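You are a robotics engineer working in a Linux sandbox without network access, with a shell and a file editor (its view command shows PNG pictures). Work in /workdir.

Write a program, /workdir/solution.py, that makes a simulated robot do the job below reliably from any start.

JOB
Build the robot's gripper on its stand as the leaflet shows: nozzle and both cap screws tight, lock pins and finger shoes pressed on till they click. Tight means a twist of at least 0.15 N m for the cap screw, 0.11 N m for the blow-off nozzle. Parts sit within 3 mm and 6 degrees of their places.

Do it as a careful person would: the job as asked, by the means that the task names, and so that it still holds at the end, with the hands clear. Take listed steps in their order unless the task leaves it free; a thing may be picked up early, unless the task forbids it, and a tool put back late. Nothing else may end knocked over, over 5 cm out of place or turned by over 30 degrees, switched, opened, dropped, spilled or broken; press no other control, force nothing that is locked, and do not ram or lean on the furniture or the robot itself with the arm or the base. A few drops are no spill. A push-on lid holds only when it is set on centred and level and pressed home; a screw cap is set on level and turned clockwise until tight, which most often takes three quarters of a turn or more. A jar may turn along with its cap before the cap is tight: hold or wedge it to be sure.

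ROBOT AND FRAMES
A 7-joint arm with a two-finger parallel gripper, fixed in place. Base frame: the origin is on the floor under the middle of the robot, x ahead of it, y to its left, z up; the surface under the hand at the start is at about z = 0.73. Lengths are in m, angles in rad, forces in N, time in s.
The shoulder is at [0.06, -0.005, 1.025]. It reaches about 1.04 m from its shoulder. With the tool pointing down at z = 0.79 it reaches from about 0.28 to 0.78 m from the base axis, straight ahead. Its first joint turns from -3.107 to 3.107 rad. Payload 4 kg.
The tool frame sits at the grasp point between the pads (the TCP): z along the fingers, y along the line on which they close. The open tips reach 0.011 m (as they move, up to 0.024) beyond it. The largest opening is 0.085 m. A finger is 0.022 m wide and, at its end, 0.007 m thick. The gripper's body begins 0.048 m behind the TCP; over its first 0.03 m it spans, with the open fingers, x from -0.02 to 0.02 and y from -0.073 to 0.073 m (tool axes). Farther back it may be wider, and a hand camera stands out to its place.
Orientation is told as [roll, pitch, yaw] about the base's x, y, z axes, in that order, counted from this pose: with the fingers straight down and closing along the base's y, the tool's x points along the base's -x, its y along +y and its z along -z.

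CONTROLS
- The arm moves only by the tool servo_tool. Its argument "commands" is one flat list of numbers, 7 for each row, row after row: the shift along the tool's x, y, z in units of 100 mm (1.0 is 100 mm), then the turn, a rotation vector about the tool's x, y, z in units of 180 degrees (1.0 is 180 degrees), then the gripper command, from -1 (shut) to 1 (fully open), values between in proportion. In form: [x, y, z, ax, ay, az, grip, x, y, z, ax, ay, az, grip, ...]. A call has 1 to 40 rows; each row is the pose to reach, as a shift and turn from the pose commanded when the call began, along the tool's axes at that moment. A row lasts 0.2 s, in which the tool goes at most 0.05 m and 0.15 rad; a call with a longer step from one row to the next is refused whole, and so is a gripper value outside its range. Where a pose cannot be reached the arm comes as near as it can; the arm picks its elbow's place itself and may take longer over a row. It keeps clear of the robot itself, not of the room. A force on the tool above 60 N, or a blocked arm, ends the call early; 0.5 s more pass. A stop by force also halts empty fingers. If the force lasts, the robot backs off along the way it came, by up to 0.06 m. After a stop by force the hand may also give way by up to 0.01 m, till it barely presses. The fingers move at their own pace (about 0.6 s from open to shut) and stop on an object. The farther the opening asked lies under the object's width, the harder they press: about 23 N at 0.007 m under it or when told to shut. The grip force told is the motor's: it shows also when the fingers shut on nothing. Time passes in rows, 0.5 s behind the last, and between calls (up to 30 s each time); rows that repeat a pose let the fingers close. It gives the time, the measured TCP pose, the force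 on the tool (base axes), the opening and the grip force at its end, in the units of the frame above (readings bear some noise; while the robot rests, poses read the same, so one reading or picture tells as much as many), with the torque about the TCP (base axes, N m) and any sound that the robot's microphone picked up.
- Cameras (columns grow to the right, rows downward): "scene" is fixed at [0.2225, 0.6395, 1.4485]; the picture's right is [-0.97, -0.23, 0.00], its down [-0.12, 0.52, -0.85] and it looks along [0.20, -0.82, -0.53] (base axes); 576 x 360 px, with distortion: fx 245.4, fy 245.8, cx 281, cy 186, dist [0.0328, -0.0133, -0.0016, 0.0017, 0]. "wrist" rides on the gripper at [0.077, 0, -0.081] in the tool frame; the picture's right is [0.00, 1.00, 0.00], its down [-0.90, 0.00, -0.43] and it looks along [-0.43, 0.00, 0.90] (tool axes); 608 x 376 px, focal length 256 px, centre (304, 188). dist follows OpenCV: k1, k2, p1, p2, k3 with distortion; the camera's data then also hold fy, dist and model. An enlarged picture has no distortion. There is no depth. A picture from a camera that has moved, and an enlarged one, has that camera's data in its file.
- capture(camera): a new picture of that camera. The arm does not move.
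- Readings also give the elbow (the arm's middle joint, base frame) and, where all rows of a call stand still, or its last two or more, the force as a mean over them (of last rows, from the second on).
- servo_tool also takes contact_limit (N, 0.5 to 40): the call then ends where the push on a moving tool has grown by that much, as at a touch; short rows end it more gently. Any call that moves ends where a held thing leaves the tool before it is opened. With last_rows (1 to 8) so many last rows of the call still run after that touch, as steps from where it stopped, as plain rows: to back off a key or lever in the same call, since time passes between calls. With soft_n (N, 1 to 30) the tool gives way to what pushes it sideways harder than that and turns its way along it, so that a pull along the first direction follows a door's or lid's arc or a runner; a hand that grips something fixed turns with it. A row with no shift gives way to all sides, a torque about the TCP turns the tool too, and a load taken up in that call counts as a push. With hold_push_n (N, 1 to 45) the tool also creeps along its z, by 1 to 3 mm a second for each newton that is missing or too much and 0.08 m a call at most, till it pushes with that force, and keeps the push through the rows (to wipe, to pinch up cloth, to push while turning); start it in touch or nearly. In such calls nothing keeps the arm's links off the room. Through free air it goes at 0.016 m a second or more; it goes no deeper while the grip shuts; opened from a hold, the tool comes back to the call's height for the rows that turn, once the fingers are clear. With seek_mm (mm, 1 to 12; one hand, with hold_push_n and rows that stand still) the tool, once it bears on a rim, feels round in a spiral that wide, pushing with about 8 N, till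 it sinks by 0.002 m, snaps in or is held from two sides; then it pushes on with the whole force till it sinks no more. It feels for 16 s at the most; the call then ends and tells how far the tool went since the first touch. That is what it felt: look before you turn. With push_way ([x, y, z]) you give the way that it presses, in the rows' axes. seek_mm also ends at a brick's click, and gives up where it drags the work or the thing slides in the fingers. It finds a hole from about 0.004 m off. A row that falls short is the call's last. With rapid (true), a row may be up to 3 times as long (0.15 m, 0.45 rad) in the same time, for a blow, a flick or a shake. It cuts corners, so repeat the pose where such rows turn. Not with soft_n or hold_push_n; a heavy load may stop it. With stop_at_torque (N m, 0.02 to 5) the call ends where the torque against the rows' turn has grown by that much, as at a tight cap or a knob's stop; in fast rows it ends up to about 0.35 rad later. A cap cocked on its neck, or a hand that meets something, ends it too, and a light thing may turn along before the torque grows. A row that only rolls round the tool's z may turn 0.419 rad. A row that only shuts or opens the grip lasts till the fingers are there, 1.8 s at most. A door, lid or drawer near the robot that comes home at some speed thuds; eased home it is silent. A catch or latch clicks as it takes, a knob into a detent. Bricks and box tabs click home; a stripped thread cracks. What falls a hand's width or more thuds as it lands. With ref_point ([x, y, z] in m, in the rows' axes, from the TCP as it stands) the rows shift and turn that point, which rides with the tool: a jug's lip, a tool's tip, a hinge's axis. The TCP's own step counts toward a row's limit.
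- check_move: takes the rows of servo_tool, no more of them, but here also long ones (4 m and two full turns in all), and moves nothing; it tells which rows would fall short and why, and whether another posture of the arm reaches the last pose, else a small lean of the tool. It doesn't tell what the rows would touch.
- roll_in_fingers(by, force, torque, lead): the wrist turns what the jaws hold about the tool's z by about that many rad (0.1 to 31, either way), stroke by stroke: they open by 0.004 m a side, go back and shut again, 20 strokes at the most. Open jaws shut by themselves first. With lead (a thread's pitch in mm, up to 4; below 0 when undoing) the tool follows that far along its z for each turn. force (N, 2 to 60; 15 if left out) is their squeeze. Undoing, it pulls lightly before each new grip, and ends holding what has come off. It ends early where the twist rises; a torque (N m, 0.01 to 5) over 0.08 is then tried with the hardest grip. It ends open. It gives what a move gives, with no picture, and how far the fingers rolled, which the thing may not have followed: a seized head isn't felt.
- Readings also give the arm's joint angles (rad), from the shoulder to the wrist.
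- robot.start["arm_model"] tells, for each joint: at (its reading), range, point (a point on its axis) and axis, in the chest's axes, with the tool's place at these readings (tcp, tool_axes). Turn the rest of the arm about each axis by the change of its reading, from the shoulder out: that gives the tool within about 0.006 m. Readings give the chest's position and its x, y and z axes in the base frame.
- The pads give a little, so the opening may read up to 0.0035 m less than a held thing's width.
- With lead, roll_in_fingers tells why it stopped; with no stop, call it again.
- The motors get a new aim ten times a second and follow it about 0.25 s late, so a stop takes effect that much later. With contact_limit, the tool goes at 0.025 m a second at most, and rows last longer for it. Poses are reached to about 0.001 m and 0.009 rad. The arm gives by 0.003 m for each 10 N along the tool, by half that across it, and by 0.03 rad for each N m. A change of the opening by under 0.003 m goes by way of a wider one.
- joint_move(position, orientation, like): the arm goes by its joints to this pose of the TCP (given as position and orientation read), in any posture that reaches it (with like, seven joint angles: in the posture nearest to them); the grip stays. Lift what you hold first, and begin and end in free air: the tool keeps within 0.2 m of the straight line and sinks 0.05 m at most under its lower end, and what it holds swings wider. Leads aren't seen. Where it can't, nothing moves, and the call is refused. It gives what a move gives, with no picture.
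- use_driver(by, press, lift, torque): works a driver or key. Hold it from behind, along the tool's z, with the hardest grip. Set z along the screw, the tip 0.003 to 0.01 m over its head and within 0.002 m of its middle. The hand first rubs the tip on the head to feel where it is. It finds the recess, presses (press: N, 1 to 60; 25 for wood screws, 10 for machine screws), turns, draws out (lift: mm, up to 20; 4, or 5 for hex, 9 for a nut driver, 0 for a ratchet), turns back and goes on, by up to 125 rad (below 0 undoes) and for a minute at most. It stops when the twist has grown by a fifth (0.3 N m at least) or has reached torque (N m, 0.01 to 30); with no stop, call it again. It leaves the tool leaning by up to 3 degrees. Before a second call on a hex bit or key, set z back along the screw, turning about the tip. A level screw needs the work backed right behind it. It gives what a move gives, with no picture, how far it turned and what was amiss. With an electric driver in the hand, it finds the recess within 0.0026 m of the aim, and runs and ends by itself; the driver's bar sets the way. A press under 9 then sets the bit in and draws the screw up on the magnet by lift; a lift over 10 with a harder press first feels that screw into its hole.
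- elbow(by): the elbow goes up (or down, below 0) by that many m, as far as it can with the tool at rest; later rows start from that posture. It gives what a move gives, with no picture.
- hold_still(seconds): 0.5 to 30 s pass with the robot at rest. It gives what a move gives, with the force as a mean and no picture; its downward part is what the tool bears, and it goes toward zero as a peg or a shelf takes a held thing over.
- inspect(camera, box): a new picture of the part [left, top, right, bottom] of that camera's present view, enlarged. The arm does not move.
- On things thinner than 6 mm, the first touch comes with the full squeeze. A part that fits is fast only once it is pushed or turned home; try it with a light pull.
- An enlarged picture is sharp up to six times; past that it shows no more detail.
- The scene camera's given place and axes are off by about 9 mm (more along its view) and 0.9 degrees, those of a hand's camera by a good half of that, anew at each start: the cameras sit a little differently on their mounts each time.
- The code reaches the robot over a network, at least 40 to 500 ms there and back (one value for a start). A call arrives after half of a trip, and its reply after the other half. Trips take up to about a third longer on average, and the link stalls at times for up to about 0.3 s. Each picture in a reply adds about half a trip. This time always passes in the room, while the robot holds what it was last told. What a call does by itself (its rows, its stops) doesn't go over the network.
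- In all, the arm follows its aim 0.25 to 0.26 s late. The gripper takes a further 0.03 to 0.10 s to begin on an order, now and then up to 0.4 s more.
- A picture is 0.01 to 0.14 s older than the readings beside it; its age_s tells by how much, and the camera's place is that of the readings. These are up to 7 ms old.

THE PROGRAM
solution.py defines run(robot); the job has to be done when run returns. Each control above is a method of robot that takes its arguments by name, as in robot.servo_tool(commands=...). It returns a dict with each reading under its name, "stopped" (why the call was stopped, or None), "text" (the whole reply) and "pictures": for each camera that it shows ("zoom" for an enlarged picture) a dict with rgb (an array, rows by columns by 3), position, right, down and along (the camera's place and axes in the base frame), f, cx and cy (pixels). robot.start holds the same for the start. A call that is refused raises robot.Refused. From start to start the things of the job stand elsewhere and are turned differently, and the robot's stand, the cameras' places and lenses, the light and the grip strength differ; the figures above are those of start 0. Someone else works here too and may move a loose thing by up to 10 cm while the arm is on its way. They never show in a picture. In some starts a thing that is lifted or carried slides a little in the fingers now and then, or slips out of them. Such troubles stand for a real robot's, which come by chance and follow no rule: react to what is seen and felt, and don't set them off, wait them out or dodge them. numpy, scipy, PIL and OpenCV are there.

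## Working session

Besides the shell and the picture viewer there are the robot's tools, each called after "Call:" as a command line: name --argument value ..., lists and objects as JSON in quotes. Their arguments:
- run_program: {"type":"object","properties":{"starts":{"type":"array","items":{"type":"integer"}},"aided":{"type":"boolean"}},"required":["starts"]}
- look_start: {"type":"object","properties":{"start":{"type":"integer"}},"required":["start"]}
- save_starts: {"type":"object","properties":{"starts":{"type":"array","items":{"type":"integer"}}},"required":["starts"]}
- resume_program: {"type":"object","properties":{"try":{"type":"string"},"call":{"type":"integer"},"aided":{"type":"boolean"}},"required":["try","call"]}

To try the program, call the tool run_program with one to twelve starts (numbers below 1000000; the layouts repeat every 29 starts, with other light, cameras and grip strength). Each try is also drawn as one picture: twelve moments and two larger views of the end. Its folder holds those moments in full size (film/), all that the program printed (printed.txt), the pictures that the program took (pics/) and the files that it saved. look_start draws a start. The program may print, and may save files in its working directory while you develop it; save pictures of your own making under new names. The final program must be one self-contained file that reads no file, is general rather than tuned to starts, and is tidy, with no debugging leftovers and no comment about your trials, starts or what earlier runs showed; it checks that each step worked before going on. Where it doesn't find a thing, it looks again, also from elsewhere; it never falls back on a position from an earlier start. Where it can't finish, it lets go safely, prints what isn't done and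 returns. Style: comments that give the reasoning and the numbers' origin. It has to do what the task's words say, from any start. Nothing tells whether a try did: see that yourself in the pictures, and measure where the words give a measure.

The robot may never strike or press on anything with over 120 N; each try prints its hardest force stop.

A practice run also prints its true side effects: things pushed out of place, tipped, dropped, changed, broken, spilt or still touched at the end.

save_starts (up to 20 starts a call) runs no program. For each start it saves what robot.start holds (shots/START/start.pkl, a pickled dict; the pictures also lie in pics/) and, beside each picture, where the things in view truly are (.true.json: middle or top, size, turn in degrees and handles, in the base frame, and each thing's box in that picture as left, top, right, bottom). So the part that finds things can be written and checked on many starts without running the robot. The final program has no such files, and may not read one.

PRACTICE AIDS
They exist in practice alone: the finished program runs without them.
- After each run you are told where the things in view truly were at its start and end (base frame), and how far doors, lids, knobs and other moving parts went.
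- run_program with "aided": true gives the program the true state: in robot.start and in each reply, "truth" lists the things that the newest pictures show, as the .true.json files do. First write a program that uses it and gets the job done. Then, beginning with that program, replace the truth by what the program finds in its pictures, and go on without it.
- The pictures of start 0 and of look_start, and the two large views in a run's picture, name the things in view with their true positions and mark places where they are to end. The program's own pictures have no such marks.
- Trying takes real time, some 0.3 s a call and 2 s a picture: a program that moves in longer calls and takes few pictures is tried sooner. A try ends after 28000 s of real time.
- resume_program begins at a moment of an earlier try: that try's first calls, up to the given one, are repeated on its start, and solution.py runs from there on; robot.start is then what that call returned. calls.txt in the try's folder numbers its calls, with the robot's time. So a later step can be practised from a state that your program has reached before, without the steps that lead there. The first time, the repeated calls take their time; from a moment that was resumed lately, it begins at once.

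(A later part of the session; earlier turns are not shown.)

```bash
cd /workdir; wc -l src/*.py; ls dev; grep -n -i "trouble" /tmp/mock/3/trace.txt | head -20; tail -30 /tmp/mock/3/trace.txt | cut -c1-200
```

```text
     9 src/0_head.py
    62 src/a_geometry.py
   168 src/b_arm.py
   253 src/c_shapes.py
   456 src/d_vision.py
   306 src/e_plan.py
   467 src/f_hand.py
   311 src/g_job.py
  2032 total
_all.py
base.py
build.py
c1.py
cal.pkl
cal0.py
col.npy
common.py
d0.npy
e1.py
e2.py
e3.py
e4.py
e5.py
e6.py
ed.py
k0.py
k1.py
logs.py
m1.py
m2.py
m3.py
m4.py
meas.py
mock.py
mont.py
o.py
off.py
p1.py
p2.py
p3.py
p4.py
prof.py
q1.py
q2.py
q3.py
record.py
show.py
stats.py
t_air.py
t_job.py
t_k1.py
t_k2.py
t_survey.py
tile.py
tr.sh
u1.py
u2.py
v1.py
v10.py
v2.py
v3.py
v4.py
v5.py
v6.py
v7.py
v8.py
v9.py
[483 919s cpu209]    . servo_tool {'hold_push_n': 22} | heard: snap 
[483 919s cpu209]  press 22 None z 91.0 F [0 0 0]
[485 921s cpu209] == 17 mounting the right pin
[489 929s cpu211]  measure lock pin [-131.   86.   18.] b0.97 
[489 929s cpu212]  measure lock pin [-131.   86.   18.] b0.97 
[489 929s cpu213]  plan 0/0 w16 o28/28 c0.0/0.3 at[-4. -5.]
[496 938s cpu214]  pick True width 15.0
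[498 944s cpu217]  hold [0. 0. 0.] 0.0deg 
[501 950s cpu217]  lowered [ 0. -0. -3.] F [0 0 0]
[502 953s cpu218]    . servo_tool {'hold_push_n': 22} | heard: snap 
[502 953s cpu218]  press 22 None z 91.0 F [0 0 0]
[504 955s cpu218] == 18 mounting the left shoe
[508 963s cpu219]  measure finger shoe [-204.  -15.   37.] b0.95 
[508 963s cpu220]  measure finger shoe [-204.  -15.   37.] b0.95 
[508 963s cpu220]  plan 0/0 w24 o36/36 c0.0/0.2 at[ 0. -6.]
[515 974s cpu221]  pick True width 23.0
[517 979s cpu223]  hold [0. 0. 0.] 0.0deg 
[520 985s cpu223]  lowered [ 0. -0. -3.] F [0 0 0]
[521 988s cpu223]    . servo_tool {'hold_push_n': 22} | heard: snap 
[521 988s cpu223]  press 22 None z 141.0 F [0 0 0]
[523 990s cpu223] == 19 mounting the right shoe
[527 997s cpu225]  measure finger shoe [-253.  -61.   37.] b0.94 
[527 997s cpu225]  measure finger shoe [-253.  -61.   38.] b0.93 
[527 997s cpu225]  plan 0/0 w24 o36/36 c0.0/0.2 at[ 0. -6.]
[534 1008s cpu226]  pick True width 23.0
[536 1013s cpu229]  hold [0. 0. 0.] 0.0deg 
[539 1019s cpu229]  lowered [ 0. -0. -3.] F [0 0 0]
[540 1022s cpu229]    . servo_tool {'hold_push_n': 22} | heard: snap 
[540 1022s cpu229]  press 22 None z 141.0 F [0 0 0]
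[543 1025s cpu230] end
```

```bash
cd /workdir; cat src/0_head.py src/a_geometry.py src/b_arm.py
```

```text
"""Builds the gripper on its stand as the leaflet shows."""
import functools
import itertools

import cv2
import numpy as np
from scipy.sparse.csgraph import dijkstra
from scipy.spatial.transform import Rotation

# ---------------------------------------------------------------- geometry
# All lengths are in mm and all poses are 4 x 4 matrices; only Arm and View speak in metres.

PI = np.pi
UP = np.array([0.0, 0.0, 1.0])


def unit(v):
    return v / np.maximum(np.linalg.norm(v, axis=-1, keepdims=True), 1e-9)


def shift(x=0.0, y=0.0, z=0.0):
    T = np.eye(4)
    T[:3, 3] = x, y, z
    return T


def turn(x=0.0, y=0.0, z=0.0):
    """The pose turned by the rotation vector (x, y, z)."""
    T = np.eye(4)
    T[:3, :3] = cv2.Rodrigues(np.array([x, y, z], float))[0]
    return T


def frame(x, z, origin):
    """The pose with this z axis and with its x axis as near to x as can be."""
    T = shift(*origin)
    T[:3, 2] = unit(np.asarray(z, float))
    T[:3, 1] = unit(np.cross(T[:3, 2], x))
    T[:3, 0] = np.cross(T[:3, 1], T[:3, 2])
    return T


def inv(T):
    U = np.eye(4)
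    U[:3, :3] = T[:3, :3].T
    U[:3, 3] = -U[:3, :3] @ T[:3, 3]
    return U


def carry(T, points):
    return np.asarray(points, float) @ T[:3, :3].T + T[:3, 3]


def rotation_vector(T):
    return Rotation.from_matrix(T[:3, :3]).as_rotvec()


def angle_between(a, b):
    return float(np.arccos(np.clip(unit(a) @ unit(b), -1, 1)))


def gap(A, B):
    """Distance and angle from one pose to another."""
    D = inv(A) @ B
    return float(np.linalg.norm(D[:3, 3])), float(np.arccos(np.clip((np.trace(D[:3, :3]) - 1) / 2, -1, 1)))


def heading(T):
    return np.arctan2(T[1, 0], T[0, 0])


# ---------------------------------------------------------------- the arm

SHOULDER = np.array([60.0, 0.0, 1025.0])
UPPER_ARM, FOREARM, WRIST_TO_TCP = 421.0, 314.0, 310.0      # between the axes of arm_model
FINGERS_DOWN = np.diag([-1.0, 1.0, -1.0])                   # the tool at orientation [0, 0, 0]
WIDEST = 85.0
BENCH = 730.0
GIVE = 0.3                                                  # the arm yields so many mm for each N along the tool


class Trouble(Exception):
    """A step did not work; the text says what was seen or felt."""


def joints_for(T, most_roll=2.75):
    """Joint angles for tool poses with the elbow straight up; NaN where there are none.

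    The limits are narrower than the joints' own, so that the arm is never stretched,
    never has a straight wrist and has room left for corrections.
    """
    w = T[..., :3, 3] - WRIST_TO_TCP * T[..., :3, 2] - SHOULDER
    outward = (w[..., :2] * unit(T[..., :2, 3] - SHOULDER[:2])).sum(-1)
    q1 = np.arctan2(w[..., 1], w[..., 0])
    q4 = np.arccos(np.clip(((w * w).sum(-1) - UPPER_ARM ** 2 - FOREARM ** 2) / (2 * UPPER_ARM * FOREARM), -1, 1))
    q2 = (np.arctan2(np.hypot(w[..., 0], w[..., 1]), w[..., 2])
          - np.arctan2(FOREARM * np.sin(q4), UPPER_ARM + FOREARM * np.cos(q4)))
    c1, s1, c, s = np.cos(q1), np.sin(q1), np.cos(q2 + q4), np.sin(q2 + q4)
    forearm = np.moveaxis(np.array([[c * c1, c * s1, -s], [-s1, c1, 0 * s], [s * c1, s * s1, c]]), (0, 1), (-2, -1))
    M = forearm @ T[..., :3, :3]
    q5, q6 = -np.arctan2(M[..., 1, 2], M[..., 0, 2]), np.arccos(np.clip(M[..., 2, 2], -1, 1))
    q7 = np.arctan2(M[..., 2, 1], M[..., 2, 0])
    within = (outward > 240) & (0.3 < q4) & (q4 < 2.35) & (abs(q5) < 2) & (0.25 < q6) & (q6 < 1.9) & (abs(q7) < most_roll)
    return np.where(within[..., None], np.stack([q1, q2, 0 * q1, q4, q5, q6, q7], -1), np.nan)


def strain(T):
    """How awkward tool poses are for the arm; infinite where they are out of reach."""
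    _, q2, _, q4, _, q6, q7 = np.moveaxis(joints_for(T), -1, 0)
    near_limits = np.maximum(0.1 - q2, 0) + np.maximum(0.6 - q4, 0) + np.maximum(0.55 - q6, 0)
    return np.nan_to_num(2 * near_limits + 0.1 * q7 ** 2, nan=np.inf)


def pose_for(q):
    T = shift(*SHOULDER) @ turn(z=q[0]) @ turn(y=q[1]) @ shift(z=UPPER_ARM) @ turn(y=q[3])
    T = T @ shift(z=FOREARM) @ turn(z=-q[4]) @ turn(y=q[5]) @ turn(z=PI - q[6])
    return T @ shift(z=WRIST_TO_TCP)


def straight(A, B, step=45.0):
    """Poses on the straight line from A (left out) to B, each within a row's limits."""
    D = inv(A) @ B
    v = rotation_vector(D)
    n = max(1, int(np.ceil(max(np.linalg.norm(D[:3, 3]) / step, np.linalg.norm(v) / 0.14))))
    return [A @ shift(*D[:3, 3] * k / n) @ turn(*v * k / n) for k in range(1, n + 1)]


def swing(A, B, roll=0.0):
    """Poses from A (left out) to B with all joints turning evenly, so none meets a limit.

    roll is the last joint's reading at A; a twist may have left it beyond half a turn.
    """
    a, b = joints_for(A, np.inf), joints_for(B)
    if np.isnan(a + b).any():
        return straight(A, B)
    a[6] += 2 * PI * round((roll - a[6]) / (2 * PI))
    distance, angle = gap(A, B)
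    n = max(0, int(distance / 48) - 1, int(angle / 0.145) - 1)
    while True:
        share = np.cumsum([0.5] + [1.0] * n + [0.6, 0.25, 0.05])     # an abrupt stop makes the arm sway
        poses = [pose_for(a + (b - a) * s / share[-1]) for s in share]
        steps = np.array([gap(P, Q) for P, Q in zip([A] + poses, poses)])
        excess = (steps / (48.0, 0.145)).max()
        if excess <= 1:
            return poses
        n = max(n + 1, int(n * excess))


def nearest_on(poses, T):
    """The pose nearest to T on the straight lines through these poses; a rad counts as 100 mm."""
    points = np.array([np.r_[(inv(T) @ P)[:3, 3], 100 * rotation_vector(inv(T) @ P)] for P in poses])
    starts, lines = points[:-1], np.diff(points, axis=0)
    points = starts + lines * np.clip(-(starts * lines).sum(1) / ((lines ** 2).sum(1) + 1e-9), 0, 1)[:, None]
    point = points[np.linalg.norm(points, axis=1).argmin()]
    return T @ shift(*point[:3]) @ turn(*point[3:] / 100)


class Arm:
    """The robot's controls in mm and poses. `pose` is measured, `aim` is commanded.

    Each pose is missed by half a mm or so in a way of its own, so the aim is reckoned from the rows where it can be.
    """

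    def __init__(self, robot):
        self.robot, self.bias, self.clicks = robot, np.zeros(3), 0
        self.read(robot.start)
        self.aim = self.pose
        self.opening = WIDEST

    def read(self, reply):
        self.pose = shift(*np.array(reply["position"]) * 1000 + self.bias)
        self.pose[:3, :3] = Rotation.from_euler("xyz", reply["orientation"]).as_matrix() @ FINGERS_DOWN
        self.joints = np.array(reply["joint angles"])
        self.width = reply["gripper_width"] * 1000
        self.force = np.array(reply["contact_force"])
        self.stopped = reply["stopped"] or ""
        self.clicks += any(line.startswith("heard") and ("snap" in line or "click" in line)
                           for line in reply["text"].splitlines())

    def rebase(self, offset):
        """Shifts the frame in which the poses are told."""
        self.bias, self.pose, self.aim = self.bias + offset, shift(*offset) @ self.pose, shift(*offset) @ self.aim

    def control(self, name, **arguments):
        """Runs a control that moves the tool in a way of its own."""
        self.read(getattr(self.robot, name)(**arguments))
        self.aim = self.pose

    def follow(self, poses, opening=None, **options):
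        """Goes through the poses; tells whether it came to the last one without a stop."""
        self.opening = self.opening if opening is None else float(np.clip(opening, 0, WIDEST))
        grip = 2 * self.opening / WIDEST - 1
        for first in range(0, len(poses), 40):
            chunk, back = poses[first:first + 40], inv(self.aim)
            rows = [[*(back @ T)[:3, 3] / 100, *rotation_vector(back @ T) / PI, grip] for T in chunk]
            self.read(self.robot.servo_tool(commands=[float(x) for x in np.ravel(rows)], **options))
            distance, angle = gap(self.pose, chunk[-1])
            if self.stopped or distance > 4 or angle > 0.04:
                self.aim = nearest_on([self.aim, *chunk], self.pose) if "row's line" in self.stopped else self.pose
                return False
            self.aim = chunk[-1]
        return True

    def move(self, T, opening=None, step=45.0, rest=0, **options):
        return self.follow(straight(self.aim, T, step) + [T] * rest, opening, **options)

    def settle(self, T, **options):
        """Goes to T and corrects what the readings show to be off by more than usual."""
        for _ in range(3):
            if not self.move(T, rest=2, **options) and self.stopped:
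                return False
            distance, angle = gap(self.pose, T)
            if distance < 1.0 and angle < 0.009:
                return True
            self.aim = self.pose
        return distance < 2.5 and angle < 0.02

    def press(self, way, force, poses, **options):
        """Pushes this way with a force, through these poses or for so many rows."""
        poses = [self.aim] * poses if isinstance(poses, int) else poses
        self.follow(poses, hold_push_n=force, push_way=(way @ self.aim[:3, :3]).tolist(), **options)
        if not self.stopped:
            self.aim = shift(*way * (((self.pose - poses[-1])[:3, 3] - GIVE * self.force) @ way)) @ poses[-1]

    def raise_elbow(self, allowed):
        """The elbow drifts sideways over time, and reach is planned with it up. Tells whether it had to move."""
        drifted = abs(self.joints[2] * np.sin(self.joints[1])) > allowed
        if drifted:
            self.control("elbow", by=0.1)
        return drifted

    def unfold(self, T):
        """Goes to T by the joints, into the posture that joints_for describes."""
        angles = Rotation.from_matrix(T[:3, :3] @ FINGERS_DOWN).as_euler("xyz")
        self.control("joint_move", position=((T[:3, 3] - self.bias) / 1000).tolist(),
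                     orientation=angles.tolist(), like=joints_for(T).tolist())
        self.aim = T
```

```bash
cd /workdir; cat src/g_job.py
```

```text
# ---------------------------------------------------------------- the job

# The leaflet's parts in their order: the shape, what it sits on, its pose on that, and how far it slides in.
SIDES = {"left": -1, "right": 1}
STEPS = {"plate": (PLATE, "stand", shift(z=40), 10),
         **{f"{side} dowel": (DOWEL, "plate", shift(38 * s, -11, 4), 10) for side, s in SIDES.items()},
         "body": (BODY, "plate", shift(z=14), 16),
         **{f"{side} screw": (SCREW, "body", shift(66 * s, 0, -3), 11) for side, s in SIDES.items()},
         "nozzle": (NOZZLE, "plate", shift(97.5, 0, 9), 5),
         **{f"{side} sensor": (SENSOR, "body", shift(24 * s, -33, 10), 16) for side, s in SIDES.items()},
         **{f"{side} finger": (FINGER, "body", turn(z=PI * (s < 0)) @ shift(33, 0, 46), 7) for side, s in SIDES.items()},
         **{f"{side} pin": (PIN, f"{side} finger", shift(9, 0, -6), 18) for side in SIDES},
         **{f"{side} shoe": (SHOE, f"{side} finger", shift(-13, 0, 44), 12) for side in SIDES}}
LEAD = 1.25 / (2 * PI)      # an M8 screw sinks so many mm for each rad, 7 mm in all
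BACKLASH = 0.07             # the key turns so far to either side in the socket
# The key's tip gets this far under a screw's top: in the socket, in its chamfer if the flats don't match, on its rim.
IN_SOCKET, IN_CHAMFER, ON_RIM = 4.1, 1.1, -1.1
# The chamfer leads the tip in from 1.1 mm off; these are the places to try round the likeliest one.
TRIALS = [np.zeros(3)] * 2 + [radius * np.array([np.cos(a), np.sin(a), 0]) for radius, count in ((1.4, 6), (2.8, 12))
                              for a in np.arange(count) * 2 * PI / count]


class Job(Hands):
    def __init__(self, robot):
        super().__init__(robot)
        self.parts = {}         # by the names of the steps
        self.tight = set()      # the names of the screws that are

    def work(self):
        """The steps in their order, as (what, action)."""
        steps = [("finding the things", self.explore), ("clearing the stand", self.clear)]
        for name in STEPS:
            steps.append((f"mounting the {name}", functools.partial(self.mount, name)))
            if name == "right screw":
                steps += [("tightening the screws", self.tighten_screws), ("putting the key back", self.put_back)]
            if name == "nozzle":
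                steps.append(("tightening the nozzle", self.tighten_nozzle))
        return steps

    def build(self):
        steps = self.work()
        for index, (what, action) in enumerate(steps):
            for _ in range(6):
                try:
                    if self.lost:
                        self.find_again(self.lost)
                    action()
                    break
                except (Trouble, self.robot.Refused) as trouble:
                    print(f"Trouble with {what}: {trouble}.")
                    self.free_hand()
            else:
                print("Not done: " + ", ".join(what for what, _ in steps[index:]) + ".")
                break
        self.arm.move(shift(z=40) @ self.arm.aim, contact_limit=10)

    def clear(self):
        """Parks the parts that lie on the plate, or where the gripper will hem them in."""
        built = {"stand": self.stand}
        for name, (shape, base, pose, _) in STEPS.items():
            built[name] = Thing(shape, built[base].pose @ pose)
        gripper = list(built.values())[1:]
        for part in sorted((t for t in self.loose if t.shape is not PLATE), key=lambda t: -t.pose[2, 3]):
            lifted = [Thing(PLATE, shift(z=z) @ t.pose) for t in self.loose if t.shape is PLATE for z in (8, 22)]
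            column = [Thing(part.shape, shift(z=z) @ part.pose) for z in (15, 40, 65)]
            if (clearance(Thing(part.shape, shift(z=4) @ part.pose), lifted, 1) < 0.5
                    or min(clearance(t, gripper, 12) for t in column) < 11):
                station, grip = self.fetch(part)
                self.lower(station, grip)
                self.release(station, grip)

    def next_part(self, shape):
        parts = [t for t in self.loose if t.shape is shape] or [self.find(shape)]
        part = max(parts, key=lambda t: t.belief + t.upright)
        self.loose = [t for t in self.loose if t is not part]
        return part

    def sits(self, part):
        """Looks whether a part sits where it was put, and notes how it has used its play."""
        pose, views = part.pose, []
        # The job allows 3 mm and 6 degrees, of which some is left for the error of the look.
        # A screw that is not yet turned in may lean farther.
        slack = 1.8 if part.shape is SCREW else 1.0
        for side in (0, 1):
            seen = Thing(part.shape, pose, placed=True)
            views += self.close_views(part, side)
            self.measure(seen, views, self.others(part))
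            offset = np.linalg.norm((seen.middle - part.middle) * (1, 1, 0.8))
            angle = angle_between(seen.pose[:3, 2], UP) if part.shape.spins else gap(seen.pose, pose)[1]
            if seen.belief > 0.3 and offset < 2.5 * slack and angle < 0.09 * slack:
                part.pose = frame(seen.pose[:3, 0], UP, (*seen.middle[:2], 0)) @ shift(*-part.shape.middle[:2], pose[2, 3])
                return True
        return False

    def mount(self, name):
        shape, below, pose, depth = STEPS[name]
        base = self.parts.get(below, self.stand)
        if name not in self.parts:
            self.parts[name] = self.next_part(shape)
        elif base is not self.stand and not self.sits(base):
            # What went wrong has moved the part below too. It can be set anew while nothing else is on it.
            if not any(STEPS[other][1] == below for other in self.parts if other != name):
                self.mount(below)
        part, pose = self.parts[name], base.pose @ pose
        snaps, grips = shape in (PIN, SHOE), usual_grips(shape)
        # A push from a leaning hand would tip the part, which only a thin one in a loose hole forgives.
        allowed = grips.steep if shape.spins and not snaps else grips.straight
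        station, grip = self.fetch(part, lambda things: Station(shape, pose, depth, things, allowed))
        clicks = self.arm.clicks
        self.lower(station, grip)
        if snaps and self.arm.clicks == clicks:
            self.arm.press(-UP, 22, 10)         # more would push the part through the fingers
        self.release(station, grip)
        part.pose = station.choice(grip)[0]
        if snaps and self.arm.clicks == clicks and self.tap(part, 40) > 1.2 and self.arm.clicks == clicks:
            raise Trouble(f"the {shape.name} does not click")
        if not (snaps and self.arm.clicks > clicks or self.sits(part)):
            raise Trouble(f"the {shape.name} is not seen at its place")

    def tighten_screws(self):
        names = [f"{side} screw" for side in SIDES if f"{side} screw" not in self.tight]
        for name in names:
            screw = self.parts[name]
            screw.pose = shift(z=self.tap(screw, 4)) @ screw.pose
            if not -2.5 < (carry(screw.pose, (0, 0, 26)) - self.seat(name))[2] < 9.5:
                self.mount(name)
                raise Trouble(f"the {name} did not stand in its thread")
            views = self.close_views(screw)
            self.measure(screw, views, self.others(screw), rise=0.05)
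            if screw.belief < 0.3:
                raise Trouble(f"the {name} is not seen")
            yaw = socket_heading(screw, views[0])
            screw.pose = frame((np.cos(yaw), np.sin(yaw), 0), screw.pose[:3, 2], screw.pose[:3, 3])
        # A hand that leans more cannot swing far round the key; held by its ends, the handle hides least of the tip.
        grips = usual_grips(KEY)
        self.fetch(self.key, lambda things: Station(KEY, shift(*self.seat(names[0]) + 8 * UP), 0, things,
                                                    grips.steep & (grips.width == 72), spins=12))
        self.sight_tip()
        for name in names:
            self.drive(self.parts[name], self.seat(name))
            self.tight.add(name)

    def seat(self, name):
        """Where the middle of a screw's top is when it is tight."""
        return carry(self.parts["body"].pose @ STEPS[name][2], (0, 0, 26 - 7))

    def key_at(self, point, yaw, rise=0.0):
        """The tool's pose that has the key upright, with its tip so far above the point."""
        return shift(*point + rise * UP) @ turn(z=yaw) @ inv(self.held.pose)

    def key_tip(self):
        return (self.arm.pose @ self.held.pose)[:3, 3]

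    def key_yaw(self, near):
        return near + (heading(self.arm.pose @ self.held.pose) - near + PI) % (2 * PI) - PI

    def turn_key(self, a, b, step, **options):
        """Turns the key about its tip from yaw a to b, following the thread; gives the yaw that it got to."""
        arm, tip = self.arm, self.key_tip()
        poses = [self.key_at(tip, yaw, (yaw - a) * LEAD) for yaw in np.linspace(a, b, 2 + int(abs(a - b) / step))]
        arm.follow(straight(arm.aim, poses[1]) + poses[2:], **options)
        self.feel()
        return self.key_yaw((a + b) / 2)

    def key_range(self, point):
        """The first and the last yaw of a stroke at this point: five sixths of a turn and a little, if the arm can."""
        yaws = np.arange(0, 4 * PI, 0.02)
        within = np.isfinite(strain(np.array([self.key_at(point, yaw, 5) for yaw in yaws])))
        arc = max((yaws[list(run)] for fine, run in itertools.groupby(range(len(yaws)), within.__getitem__) if fine),
                  key=len, default=[0])
        if arc[-1] - arc[0] < 2:
            raise Trouble("the arm cannot swing the key")
        return min(arc[-1] - 0.03, arc[0] + 5.26), arc[0] - 0.12

    def sight_screw(self, screw, yaw):
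        """Holds the key over a screw and looks where its top is now; driving shifts the plate in its play."""
        self.go(self.key_at(carry(screw.pose, (0, 0, 26)), yaw, 35))
        view, seen = self.shoot(carry(screw.pose, SCREW.corners), 8), Thing(SCREW, screw.pose)
        others = [Thing(KEY, view.hand.pose @ self.held.pose), *self.others(screw)]
        if fit(seen, [view], others, 5, (5, 5, 0.05, 0.002, 0.002, 1)) > 0.4:
            screw.pose = shift(*(seen.pose - screw.pose)[:2, 3]) @ screw.pose
        return carry(screw.pose, (0, 0, 26))

    def drive(self, screw, seat):
        """Turns a screw tight in strokes round the key, which need not lie along the tool's axis."""
        arm, (first, last), left = self.arm, self.key_range(seat), None
        start = first - (first - heading(screw.pose)) % (PI / 3)
        top = self.sight_screw(screw, start)
        for _ in range(40):
            if not self.enter(top, start):
                self.sight_tip()
                top, left = self.sight_screw(screw, start), None
                if not self.enter(top, start):
                    raise Trouble("the key does not go into the screw")
            if left is not None:
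                self.compare_tips(left)
            height, entered = (top[2] + self.key_tip()[2] + IN_SOCKET) / 2, self.key_yaw(start)
            socket, tight = self.stroke(entered, last)
            left = arm.pose @ self.held.pose
            top = np.r_[left[:2, 3], height - (entered - socket) * LEAD]
            screw.pose = shift(*top - 26 * UP)
            poses = [self.key_at(top, socket, rise) for rise in (-2, 1, 4, 7, 7, 7)]
            if tight:
                arm.follow(poses + [self.key_at(top, socket, rise) for rise in (15, 25)])
                if top[2] > seat[2] + 2.5:
                    raise Trouble(f"the screw binds {top[2] - seat[2]:.0f} mm above its seat")
                return
            start = first - (first - socket) % (PI / 3)
            back = np.linspace(socket, start, 2 + int(abs(start - socket) / 0.145))[1:]
            arm.follow(poses + [self.key_at(top, yaw, 7) for yaw in back])
        raise Trouble("the screw does not come tight")

    def compare_tips(self, left):
        """The key pivots a little in the fingers as it turns; this finds by how much.

        Its tip is back in the socket that it left at the pose left, so the two poses must have the true tip in common.
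        """
        now = self.arm.pose @ self.held.pose
        change, miss = (left - now)[:2, :2], (now - left)[:2, 3]
        error = np.linalg.solve(change.T @ change + 0.7 * np.eye(2), change.T @ miss)       # damped, for the socket has play
        self.move_tip(carry(self.held.pose, (*np.clip(error, -1, 1), 0)))

    def stroke(self, yaw, last):
        """Turns the key in the socket and eases it off; gives the socket's yaw and whether the screw is tight."""
        arm, tight = self.arm, False
        # A fast stroke runs on after its stop, so that only feels for the seat. From there a slow one
        # goes on to 0.24 N m, which leaves a margin over the 0.15 asked for.
        yaw = self.turn_key(yaw, last, 0.142, stop_at_torque=0.12)
        if "torque" in arm.stopped:
            eased = self.turn_key(yaw, yaw + BACKLASH, 0.1)
            yaw = self.turn_key(eased, max(yaw - 0.65, last - 0.3), 0.02, stop_at_torque=0.24)
            tight = "torque" in arm.stopped
        return self.turn_key(yaw, yaw + BACKLASH, 0.1), tight

    def enter(self, top, yaw):
        """Pokes round a screw's top till the key is in the socket; tells whether it is."""
        arm = self.arm

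        def depth():
            return top[2] - self.key_tip()[2]

        for offset in TRIALS:
            arm.move(self.key_at(top + offset, yaw, 5), step=4, rest=1, contact_limit=4)
            touched = not arm.move(self.key_at(top + offset, yaw, -9), step=1.2, contact_limit=4)
            self.feel()
            if touched and (ON_RIM + IN_CHAMFER) / 2 < depth() < IN_SOCKET - 0.8:
                arm.press(-UP, 5, 4)
                if depth() < (IN_CHAMFER + IN_SOCKET) / 2:
                    # Within a sixth of a turn the flats match.
                    tip = self.key_tip()
                    arm.press(-UP, 5, [shift(*tip) @ turn(z=-angle) @ shift(*-tip) @ arm.aim
                                       for angle in np.linspace(0.07, 1.12, 16)], stop_at_torque=0.12)
            reached = depth()
            if touched and (IN_CHAMFER + IN_SOCKET) / 2 < reached < IN_SOCKET + 2.5:
                return True
            arm.move(shift(z=7 + max(reached, 0)) @ arm.aim, step=4)
            if reached < ON_RIM - 2:        # the key has slid down in the fingers
                break
        return False

    def put_back(self):
        def home(things, **options):
            return Station(KEY, self.key_home, KEY_DEPTH, things, **options)

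        station, grip = self.held and home(self.things, grips=self.held.grips), 0
        if not (station and station.suits(grip)):
            if self.held:
                self.set_down()
            station, grip = self.fetch(self.key, home)
        self.lower(station, grip)
        self.release(station, grip)
        self.key.pose = self.key_home
        if not self.examine(self.key) or gap(self.key.pose, self.key_home)[0] > 8:
            raise Trouble("the key is not seen in its holder")
        self.review()

    def review(self):
        """Looks anew at the plate and the body, which twisting shifts in their play; what they carry goes along."""
        for name, part in self.parts.items():
            _, below, pose, _ = STEPS[name]
            pose = self.parts.get(below, self.stand).pose @ pose
            part.pose = shift(z=(part.pose - pose)[2, 3]) @ pose
            if part.shape in (PLATE, BODY):
                self.sits(part)

    def tighten_nozzle(self):
        arm, nozzle = self.arm, self.parts["nozzle"]
        station = Station(NOZZLE, nozzle.pose, 0, self.others(nozzle), usual_grips(NOZZLE).centred)
        grip = best_grip(station)
        if self.reach(nozzle, station, grip) is None:
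            raise Trouble("the fingers do not get round the nozzle")
        # 0.16 N m leaves a margin over the 0.11 asked for; the thread's pitch is 1.5 mm.
        for _ in range(4):
            arm.control("roll_in_fingers", by=31, force=15, torque=0.16, lead=1.5)
            if "rose to the torque" in arm.stopped:
                break
        else:
            raise Trouble(f"the nozzle did not come tight ({arm.stopped})")
        # All the twisting has turned the plate to the end of its play; the nozzle is a handle to centre it by.
        place = self.stand.pose @ STEPS["plate"][2] @ STEPS["nozzle"][2]
        arm.follow([arm.aim], 0)
        arm.move(shift(*(place - arm.pose)[:2, 3]) @ arm.aim, step=0.5, rest=2, contact_limit=8)
        self.let_go(station.choice(grip)[2])
        nozzle.pose = shift(z=self.parts["plate"].pose[2, 3] + 3 - nozzle.pose[2, 3]) @ nozzle.pose
        self.review()
        if not self.sits(nozzle):
            raise Trouble("the nozzle is not seen at its place")


def run(robot):
    Job(robot).build()
```

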